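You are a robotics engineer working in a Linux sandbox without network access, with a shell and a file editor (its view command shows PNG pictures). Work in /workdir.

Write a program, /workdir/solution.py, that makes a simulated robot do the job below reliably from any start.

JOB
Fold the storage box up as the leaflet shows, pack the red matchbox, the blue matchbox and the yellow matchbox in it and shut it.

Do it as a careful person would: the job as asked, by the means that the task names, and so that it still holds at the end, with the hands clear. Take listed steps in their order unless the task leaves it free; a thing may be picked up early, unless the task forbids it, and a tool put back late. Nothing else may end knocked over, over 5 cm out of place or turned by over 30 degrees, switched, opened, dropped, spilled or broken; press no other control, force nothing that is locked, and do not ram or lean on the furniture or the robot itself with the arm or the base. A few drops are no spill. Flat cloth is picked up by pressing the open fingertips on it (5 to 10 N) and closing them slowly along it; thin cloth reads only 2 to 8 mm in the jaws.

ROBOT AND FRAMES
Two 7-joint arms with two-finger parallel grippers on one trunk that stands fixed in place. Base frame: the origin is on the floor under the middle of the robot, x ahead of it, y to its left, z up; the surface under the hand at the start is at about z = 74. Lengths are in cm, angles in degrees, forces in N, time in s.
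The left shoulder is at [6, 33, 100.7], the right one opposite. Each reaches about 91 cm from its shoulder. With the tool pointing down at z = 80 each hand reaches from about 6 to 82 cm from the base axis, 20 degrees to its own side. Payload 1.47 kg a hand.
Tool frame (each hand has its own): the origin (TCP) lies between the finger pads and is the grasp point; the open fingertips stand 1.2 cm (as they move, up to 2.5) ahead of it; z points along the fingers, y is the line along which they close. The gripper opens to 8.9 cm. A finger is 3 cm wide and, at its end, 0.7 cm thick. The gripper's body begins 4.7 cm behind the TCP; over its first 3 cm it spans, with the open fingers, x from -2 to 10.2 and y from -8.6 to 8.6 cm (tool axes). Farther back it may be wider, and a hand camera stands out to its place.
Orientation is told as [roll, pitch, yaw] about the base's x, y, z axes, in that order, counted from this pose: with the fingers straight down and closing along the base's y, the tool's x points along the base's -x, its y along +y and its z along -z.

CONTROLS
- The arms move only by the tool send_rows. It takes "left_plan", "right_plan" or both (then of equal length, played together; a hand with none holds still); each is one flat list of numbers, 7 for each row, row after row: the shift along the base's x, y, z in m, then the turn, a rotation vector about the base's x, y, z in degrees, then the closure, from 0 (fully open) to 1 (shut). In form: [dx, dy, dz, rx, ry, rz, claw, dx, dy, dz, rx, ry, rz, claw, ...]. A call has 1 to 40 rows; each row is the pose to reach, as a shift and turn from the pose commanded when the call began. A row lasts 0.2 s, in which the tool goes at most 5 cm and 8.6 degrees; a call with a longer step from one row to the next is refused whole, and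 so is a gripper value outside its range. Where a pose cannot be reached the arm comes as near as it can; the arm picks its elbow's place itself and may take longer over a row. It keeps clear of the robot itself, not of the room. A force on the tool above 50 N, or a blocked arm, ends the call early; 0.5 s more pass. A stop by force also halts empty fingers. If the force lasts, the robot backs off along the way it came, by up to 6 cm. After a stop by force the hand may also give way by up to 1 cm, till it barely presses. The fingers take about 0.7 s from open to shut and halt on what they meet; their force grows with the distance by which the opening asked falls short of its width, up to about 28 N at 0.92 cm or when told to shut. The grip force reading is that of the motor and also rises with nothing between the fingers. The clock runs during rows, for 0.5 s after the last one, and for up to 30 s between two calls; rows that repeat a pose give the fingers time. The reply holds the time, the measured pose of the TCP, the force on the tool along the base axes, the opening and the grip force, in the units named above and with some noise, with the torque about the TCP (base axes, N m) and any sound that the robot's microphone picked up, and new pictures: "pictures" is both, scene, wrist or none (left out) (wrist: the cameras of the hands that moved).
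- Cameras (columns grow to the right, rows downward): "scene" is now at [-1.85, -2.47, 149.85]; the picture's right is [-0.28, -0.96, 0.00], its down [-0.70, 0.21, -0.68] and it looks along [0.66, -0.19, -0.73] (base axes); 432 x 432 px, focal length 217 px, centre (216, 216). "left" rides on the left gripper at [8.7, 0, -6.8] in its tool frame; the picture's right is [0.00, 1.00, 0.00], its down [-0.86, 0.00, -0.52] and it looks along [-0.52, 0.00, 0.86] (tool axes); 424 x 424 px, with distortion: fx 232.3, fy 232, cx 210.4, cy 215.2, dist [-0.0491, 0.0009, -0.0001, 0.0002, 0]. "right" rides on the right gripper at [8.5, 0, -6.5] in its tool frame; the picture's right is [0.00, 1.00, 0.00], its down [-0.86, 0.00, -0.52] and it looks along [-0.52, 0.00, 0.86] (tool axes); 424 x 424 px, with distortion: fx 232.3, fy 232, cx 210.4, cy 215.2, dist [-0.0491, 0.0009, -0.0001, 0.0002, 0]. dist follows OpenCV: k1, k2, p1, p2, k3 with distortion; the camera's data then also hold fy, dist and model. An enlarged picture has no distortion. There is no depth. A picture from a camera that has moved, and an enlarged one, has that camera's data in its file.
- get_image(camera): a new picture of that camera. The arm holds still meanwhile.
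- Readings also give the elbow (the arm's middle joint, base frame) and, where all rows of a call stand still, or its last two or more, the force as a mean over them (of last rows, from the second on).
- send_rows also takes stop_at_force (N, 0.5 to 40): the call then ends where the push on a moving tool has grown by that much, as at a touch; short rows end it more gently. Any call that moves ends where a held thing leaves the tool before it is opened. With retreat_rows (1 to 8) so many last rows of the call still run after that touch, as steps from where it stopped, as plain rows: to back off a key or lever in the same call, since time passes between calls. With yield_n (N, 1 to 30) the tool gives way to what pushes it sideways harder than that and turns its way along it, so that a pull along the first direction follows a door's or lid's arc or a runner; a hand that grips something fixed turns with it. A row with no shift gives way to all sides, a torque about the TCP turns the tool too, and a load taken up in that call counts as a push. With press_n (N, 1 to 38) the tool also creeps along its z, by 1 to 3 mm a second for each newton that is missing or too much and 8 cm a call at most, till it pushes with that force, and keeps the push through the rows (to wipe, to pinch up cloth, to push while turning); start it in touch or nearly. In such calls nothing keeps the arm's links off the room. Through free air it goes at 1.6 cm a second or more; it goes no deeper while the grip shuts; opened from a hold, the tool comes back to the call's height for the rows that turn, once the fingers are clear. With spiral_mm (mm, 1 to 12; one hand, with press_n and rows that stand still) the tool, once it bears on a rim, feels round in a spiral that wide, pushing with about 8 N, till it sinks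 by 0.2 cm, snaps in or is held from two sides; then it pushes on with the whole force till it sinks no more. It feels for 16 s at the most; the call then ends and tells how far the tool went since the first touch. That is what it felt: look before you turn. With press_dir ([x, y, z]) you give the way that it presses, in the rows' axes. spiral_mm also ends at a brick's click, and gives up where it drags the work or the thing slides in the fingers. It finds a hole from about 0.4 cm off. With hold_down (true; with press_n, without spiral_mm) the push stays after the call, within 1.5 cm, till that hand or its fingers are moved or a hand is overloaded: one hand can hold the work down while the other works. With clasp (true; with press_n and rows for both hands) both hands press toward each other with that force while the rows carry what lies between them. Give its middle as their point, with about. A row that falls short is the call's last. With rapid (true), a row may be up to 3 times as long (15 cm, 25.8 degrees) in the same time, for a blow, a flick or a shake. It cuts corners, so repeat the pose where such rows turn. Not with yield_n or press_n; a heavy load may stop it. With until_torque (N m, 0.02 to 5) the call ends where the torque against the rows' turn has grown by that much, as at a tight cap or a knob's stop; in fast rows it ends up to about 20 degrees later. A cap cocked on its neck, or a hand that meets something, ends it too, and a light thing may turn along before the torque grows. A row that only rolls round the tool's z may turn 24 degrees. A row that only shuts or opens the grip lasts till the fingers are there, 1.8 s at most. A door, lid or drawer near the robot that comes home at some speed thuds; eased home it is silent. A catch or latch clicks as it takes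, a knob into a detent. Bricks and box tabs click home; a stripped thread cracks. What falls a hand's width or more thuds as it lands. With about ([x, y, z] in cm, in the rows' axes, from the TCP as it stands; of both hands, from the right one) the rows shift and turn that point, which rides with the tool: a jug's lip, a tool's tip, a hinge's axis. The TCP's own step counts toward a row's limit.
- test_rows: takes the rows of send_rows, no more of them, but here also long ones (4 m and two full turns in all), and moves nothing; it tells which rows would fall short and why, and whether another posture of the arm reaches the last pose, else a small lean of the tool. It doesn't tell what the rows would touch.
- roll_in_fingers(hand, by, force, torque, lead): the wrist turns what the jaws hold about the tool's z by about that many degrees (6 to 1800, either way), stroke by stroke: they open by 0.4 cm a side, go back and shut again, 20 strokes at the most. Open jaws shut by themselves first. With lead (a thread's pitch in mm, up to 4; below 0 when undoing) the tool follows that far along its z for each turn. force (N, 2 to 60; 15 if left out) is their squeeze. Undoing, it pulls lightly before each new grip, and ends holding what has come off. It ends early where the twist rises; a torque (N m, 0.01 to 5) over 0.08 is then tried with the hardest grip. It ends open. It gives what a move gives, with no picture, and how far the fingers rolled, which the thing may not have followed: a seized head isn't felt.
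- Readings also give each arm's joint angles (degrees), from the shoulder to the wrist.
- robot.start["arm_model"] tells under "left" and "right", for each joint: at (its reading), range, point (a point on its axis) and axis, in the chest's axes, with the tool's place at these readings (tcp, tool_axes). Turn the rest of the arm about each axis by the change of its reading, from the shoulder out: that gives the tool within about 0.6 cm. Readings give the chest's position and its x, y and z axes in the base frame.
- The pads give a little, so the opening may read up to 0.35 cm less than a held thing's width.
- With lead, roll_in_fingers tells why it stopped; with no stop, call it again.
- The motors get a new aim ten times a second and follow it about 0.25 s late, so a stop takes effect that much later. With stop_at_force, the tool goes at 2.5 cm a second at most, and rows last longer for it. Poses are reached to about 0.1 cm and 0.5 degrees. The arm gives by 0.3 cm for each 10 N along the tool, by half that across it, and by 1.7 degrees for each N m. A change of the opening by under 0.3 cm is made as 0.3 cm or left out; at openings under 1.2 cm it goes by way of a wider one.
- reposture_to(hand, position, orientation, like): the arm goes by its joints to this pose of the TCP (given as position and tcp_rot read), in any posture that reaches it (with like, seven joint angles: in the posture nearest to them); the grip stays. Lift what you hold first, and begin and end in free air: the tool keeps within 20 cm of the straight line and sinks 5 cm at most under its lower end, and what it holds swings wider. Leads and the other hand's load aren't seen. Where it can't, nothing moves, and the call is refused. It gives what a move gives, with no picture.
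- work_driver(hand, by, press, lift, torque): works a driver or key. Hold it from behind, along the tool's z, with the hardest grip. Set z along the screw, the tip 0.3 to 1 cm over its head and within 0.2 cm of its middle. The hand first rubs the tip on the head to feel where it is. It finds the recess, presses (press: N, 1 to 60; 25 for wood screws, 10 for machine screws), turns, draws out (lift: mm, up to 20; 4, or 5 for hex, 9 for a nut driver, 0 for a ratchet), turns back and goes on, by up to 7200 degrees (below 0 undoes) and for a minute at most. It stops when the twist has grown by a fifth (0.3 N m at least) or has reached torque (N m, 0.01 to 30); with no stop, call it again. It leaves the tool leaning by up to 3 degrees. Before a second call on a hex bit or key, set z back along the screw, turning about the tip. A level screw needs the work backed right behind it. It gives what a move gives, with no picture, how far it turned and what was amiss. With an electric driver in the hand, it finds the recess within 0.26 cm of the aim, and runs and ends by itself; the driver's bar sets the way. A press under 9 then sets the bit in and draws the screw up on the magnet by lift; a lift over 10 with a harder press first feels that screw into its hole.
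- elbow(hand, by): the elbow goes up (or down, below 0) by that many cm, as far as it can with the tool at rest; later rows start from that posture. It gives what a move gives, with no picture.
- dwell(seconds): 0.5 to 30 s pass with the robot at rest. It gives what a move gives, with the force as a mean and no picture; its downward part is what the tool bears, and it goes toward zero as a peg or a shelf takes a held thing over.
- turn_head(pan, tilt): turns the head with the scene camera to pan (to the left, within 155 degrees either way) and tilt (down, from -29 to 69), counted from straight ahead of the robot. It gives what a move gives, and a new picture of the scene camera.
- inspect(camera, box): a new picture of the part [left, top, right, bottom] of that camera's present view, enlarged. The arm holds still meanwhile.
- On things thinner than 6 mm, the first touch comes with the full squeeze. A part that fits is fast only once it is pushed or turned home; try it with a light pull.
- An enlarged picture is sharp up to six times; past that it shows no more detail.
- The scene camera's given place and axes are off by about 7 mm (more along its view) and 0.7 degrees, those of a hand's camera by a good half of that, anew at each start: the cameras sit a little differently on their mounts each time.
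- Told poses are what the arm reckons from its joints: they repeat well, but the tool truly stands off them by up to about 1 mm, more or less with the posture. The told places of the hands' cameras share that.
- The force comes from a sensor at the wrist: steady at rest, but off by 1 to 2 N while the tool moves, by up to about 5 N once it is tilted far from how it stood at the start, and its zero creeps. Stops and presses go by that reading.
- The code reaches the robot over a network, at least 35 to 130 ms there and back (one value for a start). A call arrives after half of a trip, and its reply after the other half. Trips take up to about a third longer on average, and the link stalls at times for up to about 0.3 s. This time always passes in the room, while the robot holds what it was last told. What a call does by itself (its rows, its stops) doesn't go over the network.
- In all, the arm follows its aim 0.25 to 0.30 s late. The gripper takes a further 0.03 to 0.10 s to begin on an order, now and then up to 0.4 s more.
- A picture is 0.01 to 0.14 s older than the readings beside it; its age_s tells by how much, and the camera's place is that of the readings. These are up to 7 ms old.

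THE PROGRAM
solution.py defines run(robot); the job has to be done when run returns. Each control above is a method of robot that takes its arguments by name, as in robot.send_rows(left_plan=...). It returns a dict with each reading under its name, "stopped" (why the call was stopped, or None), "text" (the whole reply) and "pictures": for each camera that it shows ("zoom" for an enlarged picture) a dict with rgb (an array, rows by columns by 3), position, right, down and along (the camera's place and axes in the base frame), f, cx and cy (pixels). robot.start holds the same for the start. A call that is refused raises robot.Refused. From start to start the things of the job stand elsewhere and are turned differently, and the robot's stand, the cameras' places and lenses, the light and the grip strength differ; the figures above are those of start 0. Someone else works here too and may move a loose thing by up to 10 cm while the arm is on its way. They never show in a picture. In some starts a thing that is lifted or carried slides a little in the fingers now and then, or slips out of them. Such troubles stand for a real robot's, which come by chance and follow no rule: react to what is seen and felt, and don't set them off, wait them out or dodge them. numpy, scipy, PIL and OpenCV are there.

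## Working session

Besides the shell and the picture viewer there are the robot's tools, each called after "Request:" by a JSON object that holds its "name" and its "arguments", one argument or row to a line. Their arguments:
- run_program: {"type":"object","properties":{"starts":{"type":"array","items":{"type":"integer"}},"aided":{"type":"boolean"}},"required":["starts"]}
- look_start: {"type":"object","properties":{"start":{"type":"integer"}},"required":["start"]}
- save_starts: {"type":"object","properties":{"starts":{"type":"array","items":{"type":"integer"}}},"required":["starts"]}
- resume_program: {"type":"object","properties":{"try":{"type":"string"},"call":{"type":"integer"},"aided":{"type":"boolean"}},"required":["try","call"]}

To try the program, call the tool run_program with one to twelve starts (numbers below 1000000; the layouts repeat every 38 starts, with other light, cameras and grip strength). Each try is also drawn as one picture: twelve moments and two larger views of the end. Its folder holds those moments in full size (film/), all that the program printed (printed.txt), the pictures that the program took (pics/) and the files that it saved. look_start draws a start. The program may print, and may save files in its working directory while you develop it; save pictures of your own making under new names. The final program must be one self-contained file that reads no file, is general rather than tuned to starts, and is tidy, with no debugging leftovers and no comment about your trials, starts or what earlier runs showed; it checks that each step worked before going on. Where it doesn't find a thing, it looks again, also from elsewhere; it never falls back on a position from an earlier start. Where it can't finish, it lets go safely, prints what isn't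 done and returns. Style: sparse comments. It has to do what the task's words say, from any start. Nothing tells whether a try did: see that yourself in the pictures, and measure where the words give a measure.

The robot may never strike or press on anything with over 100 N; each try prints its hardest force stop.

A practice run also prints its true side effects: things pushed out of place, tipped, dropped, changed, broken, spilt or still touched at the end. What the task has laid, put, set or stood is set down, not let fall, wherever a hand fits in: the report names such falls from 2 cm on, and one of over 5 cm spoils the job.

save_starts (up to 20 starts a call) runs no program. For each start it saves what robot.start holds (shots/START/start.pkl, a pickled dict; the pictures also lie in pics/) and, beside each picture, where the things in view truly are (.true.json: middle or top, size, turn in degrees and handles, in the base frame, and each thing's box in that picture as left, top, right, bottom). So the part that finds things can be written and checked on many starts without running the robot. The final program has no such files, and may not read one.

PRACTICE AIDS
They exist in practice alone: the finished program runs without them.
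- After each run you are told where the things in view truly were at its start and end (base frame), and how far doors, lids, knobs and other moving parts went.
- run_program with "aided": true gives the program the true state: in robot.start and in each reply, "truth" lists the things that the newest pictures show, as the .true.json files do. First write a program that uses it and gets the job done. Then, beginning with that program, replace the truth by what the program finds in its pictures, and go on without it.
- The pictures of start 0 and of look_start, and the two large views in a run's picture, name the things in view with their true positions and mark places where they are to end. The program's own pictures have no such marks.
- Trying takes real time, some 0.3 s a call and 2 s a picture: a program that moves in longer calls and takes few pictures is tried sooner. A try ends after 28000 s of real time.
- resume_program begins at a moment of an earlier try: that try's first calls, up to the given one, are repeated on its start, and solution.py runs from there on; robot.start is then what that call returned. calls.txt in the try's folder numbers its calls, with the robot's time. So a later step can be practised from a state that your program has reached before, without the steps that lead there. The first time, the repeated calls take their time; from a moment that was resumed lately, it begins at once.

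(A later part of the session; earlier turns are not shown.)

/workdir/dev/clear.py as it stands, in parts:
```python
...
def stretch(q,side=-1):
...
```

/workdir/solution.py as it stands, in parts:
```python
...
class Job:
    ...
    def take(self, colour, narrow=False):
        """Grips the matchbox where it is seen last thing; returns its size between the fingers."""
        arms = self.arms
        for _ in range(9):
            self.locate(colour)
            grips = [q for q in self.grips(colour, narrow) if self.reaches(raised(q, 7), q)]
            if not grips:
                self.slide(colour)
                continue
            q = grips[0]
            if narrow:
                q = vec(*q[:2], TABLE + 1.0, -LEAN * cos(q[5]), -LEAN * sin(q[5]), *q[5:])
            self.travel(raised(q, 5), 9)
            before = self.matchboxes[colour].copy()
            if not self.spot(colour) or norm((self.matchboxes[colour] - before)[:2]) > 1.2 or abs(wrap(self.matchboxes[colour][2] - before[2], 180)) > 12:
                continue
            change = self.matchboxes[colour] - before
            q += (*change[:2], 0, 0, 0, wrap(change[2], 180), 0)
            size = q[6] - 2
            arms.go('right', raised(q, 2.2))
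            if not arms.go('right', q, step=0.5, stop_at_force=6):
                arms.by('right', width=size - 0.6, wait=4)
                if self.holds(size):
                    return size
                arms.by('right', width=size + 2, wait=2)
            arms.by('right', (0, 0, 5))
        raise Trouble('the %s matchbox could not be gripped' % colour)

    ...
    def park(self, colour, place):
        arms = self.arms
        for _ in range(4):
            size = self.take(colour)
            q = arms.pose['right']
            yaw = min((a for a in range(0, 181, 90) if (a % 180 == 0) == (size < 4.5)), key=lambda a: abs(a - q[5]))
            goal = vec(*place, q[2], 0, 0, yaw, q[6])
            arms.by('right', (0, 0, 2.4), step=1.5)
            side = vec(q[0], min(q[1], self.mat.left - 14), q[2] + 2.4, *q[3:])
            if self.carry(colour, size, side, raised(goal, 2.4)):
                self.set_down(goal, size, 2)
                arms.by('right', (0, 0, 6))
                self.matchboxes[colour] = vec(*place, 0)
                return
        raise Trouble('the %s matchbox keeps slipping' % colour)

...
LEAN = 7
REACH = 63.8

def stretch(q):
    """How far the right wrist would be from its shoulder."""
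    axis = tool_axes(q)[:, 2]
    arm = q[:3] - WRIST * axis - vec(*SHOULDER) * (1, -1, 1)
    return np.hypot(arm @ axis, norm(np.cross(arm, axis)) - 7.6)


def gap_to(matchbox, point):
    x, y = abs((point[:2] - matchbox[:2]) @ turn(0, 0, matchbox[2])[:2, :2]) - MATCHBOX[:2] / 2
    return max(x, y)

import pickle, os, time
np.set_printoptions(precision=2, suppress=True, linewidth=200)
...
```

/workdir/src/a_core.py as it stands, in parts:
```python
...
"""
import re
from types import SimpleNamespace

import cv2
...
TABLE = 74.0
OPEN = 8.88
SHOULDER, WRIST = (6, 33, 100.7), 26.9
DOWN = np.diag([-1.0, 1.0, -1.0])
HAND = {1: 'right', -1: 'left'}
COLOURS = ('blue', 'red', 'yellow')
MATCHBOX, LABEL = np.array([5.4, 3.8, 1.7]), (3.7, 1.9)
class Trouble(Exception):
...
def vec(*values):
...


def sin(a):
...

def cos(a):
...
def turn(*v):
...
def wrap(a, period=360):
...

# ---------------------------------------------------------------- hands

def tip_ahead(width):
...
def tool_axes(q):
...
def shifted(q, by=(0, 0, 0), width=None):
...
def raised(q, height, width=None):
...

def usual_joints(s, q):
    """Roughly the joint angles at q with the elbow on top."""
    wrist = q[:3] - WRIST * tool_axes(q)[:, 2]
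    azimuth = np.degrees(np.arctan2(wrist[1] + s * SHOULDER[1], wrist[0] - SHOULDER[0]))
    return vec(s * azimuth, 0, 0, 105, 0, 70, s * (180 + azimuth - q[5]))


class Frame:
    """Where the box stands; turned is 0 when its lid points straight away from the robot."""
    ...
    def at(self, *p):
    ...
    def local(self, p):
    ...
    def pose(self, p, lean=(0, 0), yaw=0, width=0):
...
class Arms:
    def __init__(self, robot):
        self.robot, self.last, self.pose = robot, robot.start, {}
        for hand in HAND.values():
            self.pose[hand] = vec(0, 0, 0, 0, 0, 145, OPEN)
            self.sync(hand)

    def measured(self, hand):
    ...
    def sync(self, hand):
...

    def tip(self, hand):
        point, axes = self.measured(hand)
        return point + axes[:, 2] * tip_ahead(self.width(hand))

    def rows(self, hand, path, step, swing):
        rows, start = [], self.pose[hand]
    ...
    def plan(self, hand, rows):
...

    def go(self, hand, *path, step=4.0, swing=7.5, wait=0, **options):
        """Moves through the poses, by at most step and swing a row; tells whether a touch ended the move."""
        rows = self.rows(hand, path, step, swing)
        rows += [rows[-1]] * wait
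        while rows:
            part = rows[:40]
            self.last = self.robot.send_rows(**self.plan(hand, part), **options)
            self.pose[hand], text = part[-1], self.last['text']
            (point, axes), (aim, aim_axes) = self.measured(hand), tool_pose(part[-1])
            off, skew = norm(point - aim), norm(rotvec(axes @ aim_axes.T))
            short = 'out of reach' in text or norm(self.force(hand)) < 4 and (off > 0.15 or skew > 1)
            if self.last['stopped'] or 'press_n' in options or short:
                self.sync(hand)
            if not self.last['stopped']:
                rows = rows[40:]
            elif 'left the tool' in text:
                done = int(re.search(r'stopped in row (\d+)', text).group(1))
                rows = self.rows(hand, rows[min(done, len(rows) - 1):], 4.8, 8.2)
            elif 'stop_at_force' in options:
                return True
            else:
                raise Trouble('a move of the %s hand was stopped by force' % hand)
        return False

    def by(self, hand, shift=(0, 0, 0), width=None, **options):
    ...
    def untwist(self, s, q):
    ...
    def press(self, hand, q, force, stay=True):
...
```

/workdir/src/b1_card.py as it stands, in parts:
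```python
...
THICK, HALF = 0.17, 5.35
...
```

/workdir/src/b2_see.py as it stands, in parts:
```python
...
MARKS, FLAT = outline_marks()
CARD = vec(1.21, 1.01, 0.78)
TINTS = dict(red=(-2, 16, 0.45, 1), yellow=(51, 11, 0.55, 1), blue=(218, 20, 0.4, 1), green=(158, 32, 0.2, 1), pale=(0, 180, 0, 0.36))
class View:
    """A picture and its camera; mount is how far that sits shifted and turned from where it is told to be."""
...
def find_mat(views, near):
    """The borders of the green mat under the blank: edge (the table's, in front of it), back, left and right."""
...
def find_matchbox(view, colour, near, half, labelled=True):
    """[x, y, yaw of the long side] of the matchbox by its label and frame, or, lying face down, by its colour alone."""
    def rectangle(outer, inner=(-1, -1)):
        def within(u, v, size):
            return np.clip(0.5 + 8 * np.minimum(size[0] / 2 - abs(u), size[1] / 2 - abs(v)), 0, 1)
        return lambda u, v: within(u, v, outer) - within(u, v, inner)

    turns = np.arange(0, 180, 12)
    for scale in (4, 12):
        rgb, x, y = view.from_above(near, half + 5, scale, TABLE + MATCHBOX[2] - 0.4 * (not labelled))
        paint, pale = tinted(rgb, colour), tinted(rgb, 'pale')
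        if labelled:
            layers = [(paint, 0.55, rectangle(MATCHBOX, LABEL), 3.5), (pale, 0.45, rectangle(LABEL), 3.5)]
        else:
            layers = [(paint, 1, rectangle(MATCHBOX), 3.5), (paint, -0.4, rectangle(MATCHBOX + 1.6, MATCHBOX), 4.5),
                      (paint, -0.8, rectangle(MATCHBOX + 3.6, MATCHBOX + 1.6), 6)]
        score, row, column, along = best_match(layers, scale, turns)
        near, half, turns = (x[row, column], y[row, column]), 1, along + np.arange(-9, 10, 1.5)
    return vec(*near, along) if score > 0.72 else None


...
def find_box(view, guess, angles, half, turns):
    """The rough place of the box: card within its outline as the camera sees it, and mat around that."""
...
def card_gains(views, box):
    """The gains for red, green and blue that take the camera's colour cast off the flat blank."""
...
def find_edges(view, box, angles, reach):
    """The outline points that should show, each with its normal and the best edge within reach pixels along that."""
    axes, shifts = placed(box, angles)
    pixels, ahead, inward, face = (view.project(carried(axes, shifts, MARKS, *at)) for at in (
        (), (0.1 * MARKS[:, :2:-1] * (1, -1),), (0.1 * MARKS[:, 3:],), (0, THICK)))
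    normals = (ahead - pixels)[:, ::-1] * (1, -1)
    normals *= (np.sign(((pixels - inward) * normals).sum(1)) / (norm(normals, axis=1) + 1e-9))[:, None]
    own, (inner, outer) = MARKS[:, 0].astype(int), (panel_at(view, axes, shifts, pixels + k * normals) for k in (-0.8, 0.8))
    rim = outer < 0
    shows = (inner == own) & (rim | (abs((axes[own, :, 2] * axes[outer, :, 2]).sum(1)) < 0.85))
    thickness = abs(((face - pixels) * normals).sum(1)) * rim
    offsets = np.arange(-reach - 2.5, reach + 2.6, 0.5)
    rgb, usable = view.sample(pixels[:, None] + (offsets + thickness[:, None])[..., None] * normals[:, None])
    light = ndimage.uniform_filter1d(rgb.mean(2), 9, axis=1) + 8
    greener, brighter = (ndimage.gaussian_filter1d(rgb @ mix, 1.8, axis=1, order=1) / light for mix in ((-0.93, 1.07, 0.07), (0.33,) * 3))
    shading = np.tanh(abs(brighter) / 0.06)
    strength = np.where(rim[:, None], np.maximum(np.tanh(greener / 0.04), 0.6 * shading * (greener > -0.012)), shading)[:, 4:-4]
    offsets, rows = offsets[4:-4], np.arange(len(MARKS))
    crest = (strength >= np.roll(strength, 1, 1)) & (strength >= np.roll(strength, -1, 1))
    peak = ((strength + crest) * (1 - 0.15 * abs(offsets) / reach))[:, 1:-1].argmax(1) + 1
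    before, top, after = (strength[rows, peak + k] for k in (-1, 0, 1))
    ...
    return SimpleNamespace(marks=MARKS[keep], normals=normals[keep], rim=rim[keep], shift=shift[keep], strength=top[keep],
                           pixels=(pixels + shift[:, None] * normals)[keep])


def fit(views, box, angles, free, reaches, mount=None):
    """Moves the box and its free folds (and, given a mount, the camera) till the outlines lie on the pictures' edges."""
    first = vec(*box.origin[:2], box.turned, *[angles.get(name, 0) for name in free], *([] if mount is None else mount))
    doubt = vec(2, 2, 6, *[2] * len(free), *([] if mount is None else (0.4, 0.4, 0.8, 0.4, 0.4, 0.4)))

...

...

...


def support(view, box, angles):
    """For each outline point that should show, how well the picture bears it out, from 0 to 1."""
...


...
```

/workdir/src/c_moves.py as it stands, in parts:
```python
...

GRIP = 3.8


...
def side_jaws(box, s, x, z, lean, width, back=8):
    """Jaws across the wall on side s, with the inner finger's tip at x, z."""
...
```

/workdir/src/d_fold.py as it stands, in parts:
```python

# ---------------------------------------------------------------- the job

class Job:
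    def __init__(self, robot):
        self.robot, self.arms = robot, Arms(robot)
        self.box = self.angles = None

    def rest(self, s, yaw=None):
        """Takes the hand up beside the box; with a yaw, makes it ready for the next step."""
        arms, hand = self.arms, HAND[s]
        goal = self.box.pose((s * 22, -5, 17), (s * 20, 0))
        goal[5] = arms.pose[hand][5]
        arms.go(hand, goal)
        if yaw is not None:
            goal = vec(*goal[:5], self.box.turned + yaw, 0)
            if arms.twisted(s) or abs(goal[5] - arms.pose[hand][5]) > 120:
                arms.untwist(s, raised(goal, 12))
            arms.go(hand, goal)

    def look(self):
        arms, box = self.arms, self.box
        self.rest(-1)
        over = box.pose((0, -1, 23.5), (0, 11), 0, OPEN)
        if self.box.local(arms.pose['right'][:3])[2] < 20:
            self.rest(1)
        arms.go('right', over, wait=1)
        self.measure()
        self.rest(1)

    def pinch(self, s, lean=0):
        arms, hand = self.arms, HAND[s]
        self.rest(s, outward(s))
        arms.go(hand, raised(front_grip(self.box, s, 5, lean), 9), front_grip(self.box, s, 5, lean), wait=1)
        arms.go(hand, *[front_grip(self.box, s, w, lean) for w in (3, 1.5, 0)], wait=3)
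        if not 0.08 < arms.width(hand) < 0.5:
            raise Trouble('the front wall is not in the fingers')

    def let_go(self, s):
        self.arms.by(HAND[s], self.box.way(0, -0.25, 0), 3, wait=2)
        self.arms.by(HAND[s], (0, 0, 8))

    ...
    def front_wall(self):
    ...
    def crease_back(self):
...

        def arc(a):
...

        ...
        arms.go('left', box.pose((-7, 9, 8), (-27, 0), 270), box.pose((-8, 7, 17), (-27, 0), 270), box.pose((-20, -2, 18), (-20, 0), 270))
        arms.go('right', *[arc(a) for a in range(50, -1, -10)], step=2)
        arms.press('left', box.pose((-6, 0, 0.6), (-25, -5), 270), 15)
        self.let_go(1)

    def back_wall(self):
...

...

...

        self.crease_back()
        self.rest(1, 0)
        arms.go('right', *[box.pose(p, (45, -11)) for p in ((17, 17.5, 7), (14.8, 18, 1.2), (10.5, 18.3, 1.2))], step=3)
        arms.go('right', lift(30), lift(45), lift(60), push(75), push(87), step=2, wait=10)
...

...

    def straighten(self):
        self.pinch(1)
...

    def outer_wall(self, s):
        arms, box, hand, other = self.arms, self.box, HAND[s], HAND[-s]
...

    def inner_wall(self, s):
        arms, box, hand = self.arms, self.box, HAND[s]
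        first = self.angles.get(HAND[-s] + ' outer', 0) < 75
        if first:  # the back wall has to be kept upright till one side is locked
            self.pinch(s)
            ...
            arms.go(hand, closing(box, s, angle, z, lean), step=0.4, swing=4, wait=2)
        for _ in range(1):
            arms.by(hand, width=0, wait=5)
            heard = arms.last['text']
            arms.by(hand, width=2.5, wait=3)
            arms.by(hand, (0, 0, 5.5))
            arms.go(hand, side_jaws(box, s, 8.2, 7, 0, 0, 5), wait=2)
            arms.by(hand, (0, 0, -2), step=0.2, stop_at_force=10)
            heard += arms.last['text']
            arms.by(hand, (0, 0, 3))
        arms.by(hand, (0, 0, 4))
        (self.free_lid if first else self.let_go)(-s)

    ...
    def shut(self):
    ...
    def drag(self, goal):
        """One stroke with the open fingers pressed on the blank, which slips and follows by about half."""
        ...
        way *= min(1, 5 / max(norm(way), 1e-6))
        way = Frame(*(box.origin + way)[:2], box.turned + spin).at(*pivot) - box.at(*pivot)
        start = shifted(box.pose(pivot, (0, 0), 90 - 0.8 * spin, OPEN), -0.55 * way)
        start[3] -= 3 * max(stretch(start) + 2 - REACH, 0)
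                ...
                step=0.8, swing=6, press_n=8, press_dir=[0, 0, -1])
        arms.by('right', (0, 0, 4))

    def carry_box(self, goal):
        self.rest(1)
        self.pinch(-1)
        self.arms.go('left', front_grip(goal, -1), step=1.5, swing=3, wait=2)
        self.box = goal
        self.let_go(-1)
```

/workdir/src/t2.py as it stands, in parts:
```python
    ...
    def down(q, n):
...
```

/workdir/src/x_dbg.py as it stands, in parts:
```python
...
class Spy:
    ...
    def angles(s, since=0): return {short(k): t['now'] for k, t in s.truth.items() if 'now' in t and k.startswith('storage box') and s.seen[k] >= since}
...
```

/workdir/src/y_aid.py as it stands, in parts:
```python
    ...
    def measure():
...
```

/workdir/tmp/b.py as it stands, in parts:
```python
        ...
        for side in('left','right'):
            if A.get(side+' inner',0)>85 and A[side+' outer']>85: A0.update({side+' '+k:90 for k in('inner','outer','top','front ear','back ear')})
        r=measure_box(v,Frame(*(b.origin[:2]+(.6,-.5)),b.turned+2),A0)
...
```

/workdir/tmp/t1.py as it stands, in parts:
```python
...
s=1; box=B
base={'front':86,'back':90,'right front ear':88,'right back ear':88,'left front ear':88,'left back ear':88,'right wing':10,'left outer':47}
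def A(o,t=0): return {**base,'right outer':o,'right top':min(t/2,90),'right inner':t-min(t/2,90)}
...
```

```bash
cd /workdir; cp -r src dev/src_aided; python3 - <<'E'
p='src/b2_see.py'; s=open(p).read()
s=s.replace('''    shading = np.tanh(abs(brighter) / 0.06)
    strength = np.where(rim[:, None], np.maximum(np.tanh(greener / 0.04), 0.6 * shading * (greener > -0.012)), shading)[:, 4:-4]
''','''    shading, green = np.tanh(abs(brighter) / 0.06), rgb @ GREEN > 0.2 * light
    strength = np.where(rim[:, None], np.maximum(np.tanh(greener / 0.04), 0.75 * shading * (greener > -0.012) * ~green), shading)[:, 4:-4]
''').replace("((-0.93, 1.07, 0.07), (0.33,) * 3)","(GREEN, (0.33,) * 3)").replace("CARD = vec(1.21, 1.01, 0.78)","CARD, GREEN = vec(1.21, 1.01, 0.78), vec(-0.93, 1.07, 0.07)")
s=s.replace("                           pixels=(pixels + shift[:, None] * normals)[keep])","                           pixels=(pixels + shift[:, None] * normals)[keep], on_mat=green[keep, :3].all(1))")
a=s.index("def support(")
s=s[:a]+'''def borne_out(view, box, angles):
    edges = find_edges(view, box, angles, 1.5)
    return len(edges.rim) > 60 and edges.strength.mean() > 0.5 and edges.on_mat[edges.rim].mean() < 0.15


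def best_angle(view, box, angles, name):
    def score(a):
        edges = find_edges(view, box, {**angles, name: a}, 1.5)
        return (edges.strength - 0.45 - edges.on_mat).sum() + 4 * (abs(a - angles[name]) < 7)

    return max(range(-4, 105, 2 if name in ('back', 'lid') else 4), key=score)


def measure_box(view, box, angles, doubtful=()):
    """The place and the folds of the box, or None; the doubtful folds are tried over their whole range."""
    locked = [side for side in HAND.values() if angles.get(side + ' inner') == 90]
    free = [name for name in angles if name.split()[0] not in locked or 'wing' in name]
    for _ in range(2):
        box, found, _ = fit([view], box, angles, [name for name in free if name == 'back'], (10, 6, 3))
        for name in doubtful:
            found[name] = best_angle(view, box, found, name)
        box, found, _ = fit([view], box, found, free, (3, 2.5, 2))
        if borne_out(view, box, found):
            return box, found
        box = find_box(view, box, angles, 40, np.arange(-32, 33, 4)) or box
    return None
'''
s=s.replace("*[2] * len(free)","*[4] * len(free)")
s=s.replace('''            layers = [(paint, 0.55, rectangle(MATCHBOX, LABEL), 3.5), (pale, 0.45, rectangle(LABEL), 3.5)]''','''            layers = [(paint, 0.5, rectangle(MATCHBOX, LABEL), 3.5), (pale, 0.5, rectangle(LABEL), 3.5),
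                      (paint, -0.15, rectangle(MATCHBOX + 3, MATCHBOX + 1), 5.5)]''')
open(p,'w').write(s)

p='src/a_core.py'; s=open(p).read()
s=s.replace('''            if not self.last['stopped']:
                rows = rows[40:]''','''            if not self.last['stopped']:
                if 'out of reach' in text and (off > 1.5 or skew > 12):
                    raise Trouble('the %s hand could not reach its pose' % hand)
                rows = rows[40:]''')
s=s.replace('''def usual_joints(''','''def stretch(q):
    """How far the right wrist would be from its shoulder."""
    axis = tool_axes(q)[:, 2]
    arm = q[:3] - WRIST * axis - SHOULDER * (1, -1, 1)
    return np.hypot(arm @ axis, norm(np.cross(arm, axis)) - 7.6)


def usual_joints(''')
s=s.replace("SHOULDER, WRIST = (6, 33, 100.7), 26.9\n","SHOULDER, WRIST, REACH = np.array([6, 33, 100.7]), 26.9, 63.8\n")
s=s.replace("self.robot, self.last, self.pose = robot, robot.start, {}","self.robot, self.last, self.pose, self.clicks = robot, robot.start, {}, 0")
s=s.replace("            (point, axes), (aim, aim_axes) =","            self.clicks += text.count('click')\n            (point, axes), (aim, aim_axes) =")
s=s.replace('''    def tip(self, hand):
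        point, axes = self.measured(hand)
        return point + axes[:, 2] * tip_ahead(self.width(hand))

''','')
s=s.rstrip()+'''

    def draw_back(self, hand):
        """Sets down what the hand carries, loosens its fingers and draws it back along them."""
        self.sync(hand)
        q, width = self.pose[hand], self.width(hand)
        if width > max(3, q[6] + 0.25):
            self.by(hand, (0, 0, TABLE - q[2]), step=0.5, stop_at_force=4)
        if q[2] < TABLE + 16:
            self.by(hand, width=min(width + 1.5, OPEN), wait=2)
            self.by(hand, -9 * tool_axes(q)[:, 2], stop_at_force=15)
'''
open(p,'w').write(s)

p='src/d_fold.py'; s=open(p).read()
a=s.index('# ------'); b=s.index('    def rest(')
s=s[:a]+'''# ---------------------------------------------------------------- the job

class Bench:
    """What is known of the table, and the ways to look at it."""

    def __init__(self, robot):
        self.robot, self.arms = robot, Arms(robot)
        self.mount, self.gains = np.zeros(6), 1
        self.box = self.mat = None
        self.angles, self.matchboxes, self.packed = {}, {}, []

    def view(self):
        return View(self.robot.get_image(camera='right')['pictures']['right'], self.mount, self.gains)

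    def travel(self, goal, height=18):
        """Takes the empty right hand to the goal, over everything on the table."""
        now = self.arms.pose['right']
        top = TABLE + height
        self.arms.go('right', *([raised(now, top - now[2])] if now[2] < top - 1 else []),
                     raised(goal, max(top - goal[2], 0)), goal, wait=1)

    def peer(self, point, height=26, yaw=None):
        """A picture of the point from above, or from as near to that as the arm gets."""
        shoulder = SHOULDER[:2] * (1, -1)
        way = vec(*point[:2]) - shoulder
        yaw = max(np.degrees(np.arctan2(way[1], way[0])) + 30, 10) if yaw is None else yaw
        way += 3 * vec(cos(yaw), sin(yaw))
        for out in np.arange(max(norm(way), 28), 27, -1):
            q = vec(*(shoulder + way * out / norm(way)), TABLE + height, 0, 0, yaw, OPEN)
            if stretch(q) < REACH - 2 and (self.mat is None or q[0] < self.mat.back - 4):
                break
        self.travel(q, 24)
        return self.view()

    def survey(self):
        """Finds the blank, the mat and the matchboxes, and from three sides of the blank how the camera sits."""
        self.arms.untwist(-1, vec(32, 20, 106, 0, 0, 0, 0))
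        turns = np.arange(-180, 180, 4)
        rough = find_box(View(self.robot.start['pictures']['scene']), Frame(55, -25, 0), {}, 55, turns)
        for place in ([rough.origin] if rough else []) + [(40, -28), (62, -28), (50, -5), (50, -50)]:
            views = [self.peer(place, 38)]
            box = find_box(views[0], Frame(*place[:2], 0), {}, 50, turns)
            if box is None:
                continue
            views += [self.peer(box.at(0, 5, 0), 26, 190), self.peer(box.origin + (8, 8, 0), 30, 95)]
            self.gains = card_gains(views, box)
            views = [View(view.picture, gains=self.gains) for view in views]
            self.box, _, self.mount = fit(views, box, {}, (), (10, 7, 4, 2.5, 2), np.zeros(6))
            if sum(borne_out(view, self.box, {}) for view in views) > 1:
                break
        else:
            raise Trouble('the flat box was not found')
        mat = self.mat = find_mat(views, self.box.at(0, 6, 0))
        for colour in COLOURS:
            seen = [find_matchbox(view, colour, (mat.edge + 20, mat.left - 22), 32) for view in views]
            self.matchboxes[colour] = next((m for m in seen[::-1] if self.on_table(m)), None)
            if self.matchboxes[colour] is None:
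                self.locate(colour)

    def on_table(self, seen):
        return seen is not None and self.mat.edge - 2 < seen[0] < self.mat.back + 3

    def spot(self, view, colour, near, half):
        """Looks in the picture for the matchbox, label up or, clear of the neighbouring things, down."""
        seen = find_matchbox(view, colour, near, half)
        if not self.on_table(seen):
            seen = find_matchbox(view, colour, near, half, False)
            if not self.on_table(seen) or seen[1] > self.mat.left:
                return False
        self.matchboxes[colour] = seen
        return True

    def locate(self, colour):
        mat, known = self.mat, self.matchboxes[colour]
        places = [(mat.edge + x, y) for y in (mat.left - 3, mat.left - 24, mat.right + 5, mat.right - 14) for x in (28, 10)]
        if known is not None:
            places = [known[:2]] + sorted(places, key=lambda place: norm(place - known[:2]))
        if not any(self.spot(self.peer(place), colour, place, 16) for place in places):
            raise Trouble('the %s matchbox was not found' % colour)

'''+s[b:]
a=s.index('    def look('); b=s.index('    def pinch(')
s=s[:a]+'''    def measure(self, expected=None):
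        """Finds the box again from above; the folds just made are sought anywhere, but first where expected."""
        for x, y, z in ((0, 1.5, 25.5), (4, 1.5, 31), (-3, -2, 33)):
            self.travel(self.box.pose((x, y, z), (0, -4), 0, OPEN), 0)
            view = self.view()
            found = measure_box(view, self.box, {**self.angles, **(expected or {})}, expected or ())
            if found:
                self.box, self.angles = found
                return view
        raise Trouble('the box was not found as it should be')

    def look(self, expected=None):
        self.rest(-1)
        if self.arms.pose['right'][2] < TABLE + 22:
            self.rest(1)
        view = self.measure(expected)
        self.rest(1)
        return view


class Folding(Bench):
'''+s[b:]
a=s.index("        for _ in range(1):"); b=s.index("        arms.by(hand, (0, 0, 4))\n        (self.free_lid")
s=s[:a]+'''        arms.by(hand, width=0, wait=5)
        arms.by(hand, width=2.5, wait=3)
        arms.by(hand, (0, 0, 5.5))
        if arms.clicks < clicks + 2:  # the tabs are not home yet: press on the wall's top
            arms.go(hand, side_jaws(box, s, 8.2, 7, 0, 0, 5), wait=2)
            arms.by(hand, (0, 0, -2), step=0.2, stop_at_force=10)
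            arms.by(hand, (0, 0, 3))
'''+s[b:]
s=s.replace("        first = self.angles.get(HAND[-s] + ' outer', 0) < 75\n","        first, clicks = self.angles.get(HAND[-s] + ' inner') != 90, arms.clicks\n")
a=s.index('    def straighten('); b=s.index('    def outer_wall(')
s=s[:a]+s[b:]
s=s.replace('''        arms.go('right', *[arc(a) for a in range(50, -1, -10)], step=2)
        arms.press('left', box.pose((-6, 0, 0.6), (-25, -5), 270), 15)
        self.let_go(1)
''','''        arms.go('right', *[arc(a) for a in range(50, -1, -10)], step=2)
''')
s=s.replace('''        self.crease_back()
        self.rest(1, 0)
''','''        creased = self.angles.get('back', 0) > 12
        self.rest(-1, 270) if creased else self.crease_back()
        arms.press('left', box.pose((-6, 0, 0.6), (-25, -5), 270), 15)
        if not creased:
            self.let_go(1)
        self.rest(1, 0)
''')
s=s.replace('''        way = Frame(*(box.origin + way)[:2], box.turned + spin).at(*pivot) - box.at(*pivot)
''','''        after = Frame(*(box.origin + way)[:2], box.turned + spin)
        way = after.at(*pivot) - box.at(*pivot)
''')
s=s.replace('''        arms.by('right', (0, 0, 4))

    def carry_box''','''        arms.by('right', (0, 0, 4))
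        self.box = after

    def bring(self, goal, near, straight):
        for _ in range(14):
            self.measure()
            off = abs(goal.origin - self.box.origin)
            if off[0] < near and off[1] < near + 1 and abs(self.box.turned) < straight:
                return
            self.drag(goal)
        raise Trouble('the flat box could not be slid into place')

    def carry_box''')
s=s.replace("    def carry_box(self, goal):\n        self.rest(1)\n","    def carry_box(self, goal):\n")
open(p,'w').write(s)
E
cat > src/e_pack.py <<'E'


class Packing(Bench):
    def reaches(self, *path):
        return 'short' not in self.robot.test_rows(**self.arms.plan('right', path))['text']

    def standing(self):
        return self.angles.get('back', 0) > 60

    def grips(self, colour, narrow=False):
        """Upright grips that keep the hand over the mat and clear of the other matchboxes and of the box."""
        (x, y, along), box, found = self.matchboxes[colour], self.box, []
        for quarter in range(-4, 5):
            yaw, size = wrap(along, 180) + 90 * quarter, MATCHBOX[1 - quarter % 2]
            q = vec(x, y, TABLE + 0.4, 0, 0, yaw, size + 2)
            if not -14 < yaw < 260 or narrow and quarter % 2 or stretch(q) > REACH:
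                continue
            elbow = 5.3 + 0.37 * q[6]
            hand, fingers = ([q[:3] + tool_axes(q) @ (a, s * b, 0) for a, b in points for s in (1, -1)] for points in (
                ((10.9, 2.2), (1.5, elbow), (-1.5, elbow), (-5.5, 2.5)), [(a, q[6] / 2 + 1.0) for a in (-1.6, 0, 1.6)]))
            if any(p[1] > self.mat.left + 2 or p[0] > self.mat.back + 4 for p in hand):
                continue
            if self.standing() and any(abs(box.local(p)[0]) < 14 and abs(box.local(p)[1]) < 8 for p in hand + fingers):
                continue
            if all(gap_to(m, p) > 0.3 for c, m in self.matchboxes.items() if c != colour for p in fingers):
                found.append((abs(yaw - (0 if narrow else 70)) + 60 * (quarter % 2), q))
        return [q for _, q in sorted(found, key=lambda f: f[0])]

    def slide(self, colour, q, way):
        """Draws a matchbox the given way under the fingertips, which touch it at q."""
        arms = self.arms
        q, way = raised(q, abs(tool_axes(q)[2, :2]) @ (1.55, 0.6)), way * min(1, 9 / norm(way))
        self.travel(shifted(q, (*0.6 * way[:2], 7)), 24 if self.standing() else 14)
        arms.go('right', raised(q, 3))
        arms.go('right', raised(q, -0.8), step=0.2, stop_at_force=1.5)
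        arms.by('right', press_n=3, press_dir=[0, 0, -1], wait=2)
        arms.by('right', way * 1.08, step=0.6, press_n=3, press_dir=[0, 0, -1])
        arms.by('right', (0, 0, 2))
        arms.by('right', -7 * tool_axes(q)[:, 2])
        self.matchboxes[colour][:2] += way[:2]

    def draw_out(self, colour):
        """Slides a matchbox toward open ground, the hand leaning away from the box or from the mat's borders."""
        mat, box = self.mat, self.box
        start = vec(*self.matchboxes[colour][:2], TABLE + MATCHBOX[2])
        p = box.local(start)
        if self.standing() and abs(p[0]) < 24 and abs(p[1]) < 16:
            return self.slide(colour, box.pose(p, 24 * p[:2] / norm(p[:2])), box.way(9 if p[0] > -9 else -9, 0, 0))
        goal = vec(min(start[0], mat.back - 6), min(start[1], mat.left - 5.5), start[2])
        while stretch(vec(*goal, 0, 0, 0, 0)) > REACH - 2.5 or norm(goal - start) < 3:
            goal[0] -= 0.5
        if start[0] > mat.back - 5.5 or start[1] < mat.left - 15:
            postures = [(-lean * cos(yaw), -lean * sin(yaw), yaw) for lean in (30, 36) for yaw in (60, 45, 30)]
        else:
            postures = [(-lean, -40 + lean / 4, 180) for lean in (0, 8, 16, 24, 30)]
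        poses = [vec(*start, *posture, 0) for posture in postures]
        self.slide(colour, next((q for q in poses if stretch(q) < REACH), min(poses, key=stretch)), goal - start)

    def take(self, colour, narrow=False):
        """Grips the matchbox where it is seen last thing; returns its size between the fingers."""
        arms = self.arms
        for attempt in range(9):
            grips = [q for q in self.grips(colour, narrow) if self.reaches(raised(q, 7), q)]
            if grips:
                q, before = grips[0], self.matchboxes[colour]
                if narrow:
                    q = vec(*q[:2], TABLE + 1.0, -LEAN * cos(q[5]), -LEAN * sin(q[5]), *q[5:])
                self.travel(raised(q, 5), 24 if attempt else 16)
                seen = self.spot(self.view(), colour, before, 4)
                change = self.matchboxes[colour] - before
                if seen and norm(change[:2]) < 1.2 and abs(wrap(change[2], 180)) < 12:
                    q += (*change[:2], 0, 0, 0, wrap(change[2], 180), 0)
                    if self.close_on(q):
                        return q[6] - 2
            else:
                self.locate(colour)
                if not any(self.reaches(raised(q, 7), q) for q in self.grips(colour, narrow)):
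                    self.draw_out(colour)
            self.locate(colour)
        raise Trouble('the %s matchbox could not be gripped' % colour)

    def close_on(self, q):
        arms, size = self.arms, q[6] - 2
        arms.go('right', raised(q, 2.2))
        if not arms.go('right', q, step=0.5, stop_at_force=6):
            arms.by('right', width=size - 0.6, wait=4)
            if self.holds(size):
                return True
            arms.by('right', width=size + 2, wait=2)
        arms.by('right', (0, 0, 5))
        return False

    def holds(self, size):
        return size - 0.45 < self.arms.width('right') < size + 0.35

    def carry(self, colour, size, *path):
        """Tells whether the matchbox came along; if not, looks where it lies."""
        arms = self.arms
        for q in (raised(arms.pose['right'], 2.4), *path):
            arms.go('right', q, step=3, until_lost=True)
            if not self.holds(size):
                self.matchboxes[colour][:2] = arms.pose['right'][:2]
                arms.by('right', width=size + 0.5, wait=2)
                arms.by('right', (0, 0, 8))
                self.locate(colour)
                return False
        return True

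    def set_down(self, q, size, room):
        arms = self.arms
        arms.go('right', raised(q, -0.6), step=0.25, stop_at_force=3)
        arms.by('right', width=size + room, wait=3)

    def park(self, colour, place):
        arms = self.arms
        for _ in range(4):
            size = self.take(colour)
            q = arms.pose['right']
            yaw = min((a for a in range(0, 181, 90) if (a % 180 == 0) == (size < 4.5)), key=lambda a: abs(a - q[5]))
            goal = vec(*place, q[2], 0, 0, yaw, q[6])
            side = vec(q[0], min(q[1], self.mat.left - 14), q[2] + 2.4, *q[3:])
            if self.carry(colour, size, side, raised(goal, 2.4)):
                self.set_down(goal, size, 2)
                arms.by('right', (0, 0, 5))
                if not self.spot(self.view(), colour, place, 4):
                    self.locate(colour)
                return
        raise Trouble('the %s matchbox keeps slipping' % colour)

    def slot(self):
        """X, Y and the height of a free place in the box; failing that, the top of a matchbox."""
        def room(x):
            rim = [self.box.at(x + a, -0.4 + b, 0) for a in (-2.5, 0, 2.5) for b in (-2.7, -1.3, 0, 1.3, 2.7)]
            return min([gap_to(self.matchboxes[c], p) for c in self.packed for p in rim] + [1])

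        x = next((x for x in (-4.6, 4.6) if room(x) > 0.3), max(np.arange(-4.6, 4.7, 0.1), key=room))
        if room(x) > -0.25:
            return x, -0.4, 0
        x, y, _ = min((self.box.local(vec(*self.matchboxes[c][:2], 0)) for c in self.packed), key=lambda p: abs(p[1]))
        return np.clip(x, -4.6, 4.6), np.clip(y, -1.5, 0.3), MATCHBOX[2]

    def put_in(self, colour):
        arms, box = self.arms, self.box
        self.rest(1, 0)
        size = self.take(colour, True)
        q, (x, y, z) = arms.pose['right'], self.slot()
        s = np.sign(box.local(q[:3])[0])
        goal = box.pose((x, y, z + q[2] - TABLE + THICK + abs(x) / 25), (-1.3 * x, -LEAN), 0, q[6])
        beside = box.pose((19 * s, -2, 3.4), (0, -LEAN), 0, q[6])
        if self.carry(colour, size, beside, shifted(beside, box.way(-5 * s, 0, 4.4)), shifted(goal, box.way(0, -0.8, 6.6 - z)),
                      shifted(goal, box.way(0, -0.3, 2.2))):
            self.set_down(goal, size, 0.5)
            arms.by('right', box.way(0, -1, 8), step=2)
            self.matchboxes[colour] = vec(*goal[:2], box.turned)

    def pack(self, colour):
        """Puts the matchbox in, till it is seen inside and clear of where the wings and the tuck go down."""
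        for _ in range(7):
            x, y, along = self.matchboxes[colour]
            p, skew = self.box.local(vec(x, y, TABLE + THICK + MATCHBOX[2])), along - self.box.turned
            half = abs(vec((sin(skew), cos(skew)), (cos(skew), sin(skew)))) @ MATCHBOX[:2] / 2
            way = np.clip(p[:2], half - (7.3, 4.6), (7.3, 9) - half) - p[:2]
            if abs(p[0]) > 8 or abs(p[1]) > HALF:
                self.put_in(colour)
            elif way.any():
                q = self.box.pose((p[0], min(p[1], 0.6), p[2]), (-p[0], -LEAN))
                self.slide(colour, q, self.box.way(*(way + 0.5 * np.sign(way)), 0))
            else:
                self.packed.append(colour)
                return
            view = self.look()
            for c in self.packed:
                self.spot(view, c, self.box.origin, 6)
            if not self.spot(view, colour, self.matchboxes[colour], 8):
                self.locate(colour)
        raise Trouble('the %s matchbox did not come to lie in the box' % colour)


class Job(Folding, Packing):
    def work_place(self):
        """Where both hands reach the box and the left one stays clear of the things beside the mat."""
        mat = self.mat
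        turned = np.clip(5 + 0.48 * (47 - mat.edge), 5, 17)
        x = max(mat.edge + 6.2 + 8.6 * sin(turned), 36.5)
        return Frame(x, min(-26 - 0.38 * (54 - x), mat.left - 21), turned)

    def clear_mat(self):
        """Sets the matchboxes aside on the right, those last that have to be slid out first."""
        x, y, _ = self.work_place().origin
        places, later = [(x - 4 + 8 * k, y - 37) for k in range(3)], []
        for colour in sorted(COLOURS, key=lambda c: self.matchboxes[c][1]):
            if self.grips(colour):
                self.park(colour, places.pop())
            else:
                later.append(colour)
        if later:
            self.bring(Frame(self.mat.edge + 8.5, self.mat.left - 24, 0), 2, 8)
        for colour in later:
            self.park(colour, places.pop())

    def let_loose(self):
        for hand in HAND.values():
            try:
                self.arms.draw_back(hand)
            except (Trouble, self.robot.Refused) as trouble:
                print(trouble)

    def fold(self, step, expected, slack):
        """Repeats the step till the folds are seen to stand within slack degrees of what is expected."""
        for _ in range(3):
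            try:
                step()
            except Trouble as trouble:
                print('trying again:', trouble)
                self.let_loose()
            self.look(expected)
            if all(self.angles[name] > angle - slack for name, angle in expected.items()):
                return
        raise Trouble('the fold does not stay')

    def raise_front(self):
        """The front wall is raised from below, where it overhangs the table's edge."""
        self.bring(Frame(max(self.mat.edge + 6.5, 30), self.mat.left - 16, 0), 0.5, 4)
        self.front_wall()

    def move_box(self):
        goal = self.work_place()
        for _ in range(3):
            self.fold(lambda: self.carry_box(goal), {}, 0)
            if norm(self.box.origin - goal.origin) < 1.5 and abs(self.box.turned - goal.turned) < 5:
                return
        raise Trouble('the box could not be moved')

    def lock(self, s):
        side = HAND[s]

        def roll():
            self.angles.update({side + ' top': 90, side + ' inner': 90})
            self.inner_wall(s)

        self.fold(roll, {side + ' outer': 90}, 9)
        self.angles.update({side + ' ' + part: 90 for part in ('outer', 'front ear', 'back ear')})

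    def close_lid(self):
        self.angles['tuck'] = 88
        self.fold(self.shut, {'lid': 90}, 5)

    def steps(self):
        def fold(name, step, s, angle, slack):
            return 'fold the ' + name, lambda: self.fold(lambda: step(*s), {name: angle}, slack)

        return [('find the things', self.survey), ('set the matchboxes aside', self.clear_mat),
                fold('front', self.raise_front, (), 86, 12), ('move the box', self.move_box), fold('back', self.back_wall, (), 82, 12),
                *[fold(HAND[s] + ' back ear', self.back_ear, (s,), 85, 16) for s in (-1, 1)],
                *[fold(HAND[s] + ' front ear', self.front_ear, (s,), 86, 16) for s in (-1, 1)],
                *[fold(HAND[s] + ' outer', self.outer_wall, (s,), 47, 18) for s in (1, -1)],
                *[('lock the %s wall' % HAND[s], partial(self.lock, s)) for s in (-1, 1)],
                *[('pack the %s matchbox' % colour, partial(self.pack, colour)) for colour in COLOURS],
                ('fold the right wing and the tuck', partial(self.fold, self.right_flaps, {'right wing': 92, 'tuck': 62}, 14)),
                fold('left wing', self.left_flap, (), 92, 14), ('shut the lid', self.close_lid)]


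def run(robot):
    job = Job(robot)
    steps = job.steps()
    for k, (_, step) in enumerate(steps):
        try:
            step()
        except (Trouble, robot.Refused) as trouble:
            job.let_loose()
            print('Stopped because %s. Not done: %s.' % (trouble, ', '.join(name for name, _ in steps[k:])))
            return
    print('The box is folded, packed and shut.')
E
python3 - <<'E'
p='/workdir/src/c_moves.py'; s=open(p).read()
s=s.replace("GRIP = 3.8\n","GRIP, LEAN = 3.8, 7\n")
s+='''

def gap_to(matchbox, point):
    return max(abs((point[:2] - matchbox[:2]) @ turn(0, 0, matchbox[2])[:2, :2]) - MATCHBOX[:2] / 2)
'''
open(p,'w').write(s)
p='/workdir/src/a_core.py'; s=open(p).read()
s=s.replace("import re\n","import re\nfrom functools import partial\n")
s=s.replace("wait=0, **options):","wait=0, until_lost=False, **options):")
s=s.replace("""            elif 'left the tool' in text:
""","""            elif 'left the tool' in text:
                if until_lost and self.width(hand) < self.pose[hand][6] + 0.15:
                    return True
""")
open(p,'w').write(s)
E
cat src/d_fold.py | tail -22
```

```text
        start[3] -= 3 * max(stretch(start) + 2 - REACH, 0)
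        arms.press('right', start, 8, False)
        q, sway = arms.pose['right'], box.way(0, min(abs(spin) / 2, 3), 0)
        arms.go('right', *[q + vec(*(2.1 * way * t + sway * sin(720 * t)), 0, 0, 2.6 * spin * t, 0) for t in np.arange(1, 9) / 8],
                step=0.8, swing=6, press_n=8, press_dir=[0, 0, -1])
        arms.by('right', (0, 0, 4))
        self.box = after

    def bring(self, goal, near, straight):
        for _ in range(14):
            self.measure()
            off = abs(goal.origin - self.box.origin)
            if off[0] < near and off[1] < near + 1 and abs(self.box.turned) < straight:
                return
            self.drag(goal)
        raise Trouble('the flat box could not be slid into place')

    def carry_box(self, goal):
        self.pinch(-1)
        self.arms.go('left', front_grip(goal, -1), step=1.5, swing=3, wait=2)
        self.box = goal
        self.let_go(-1)
```

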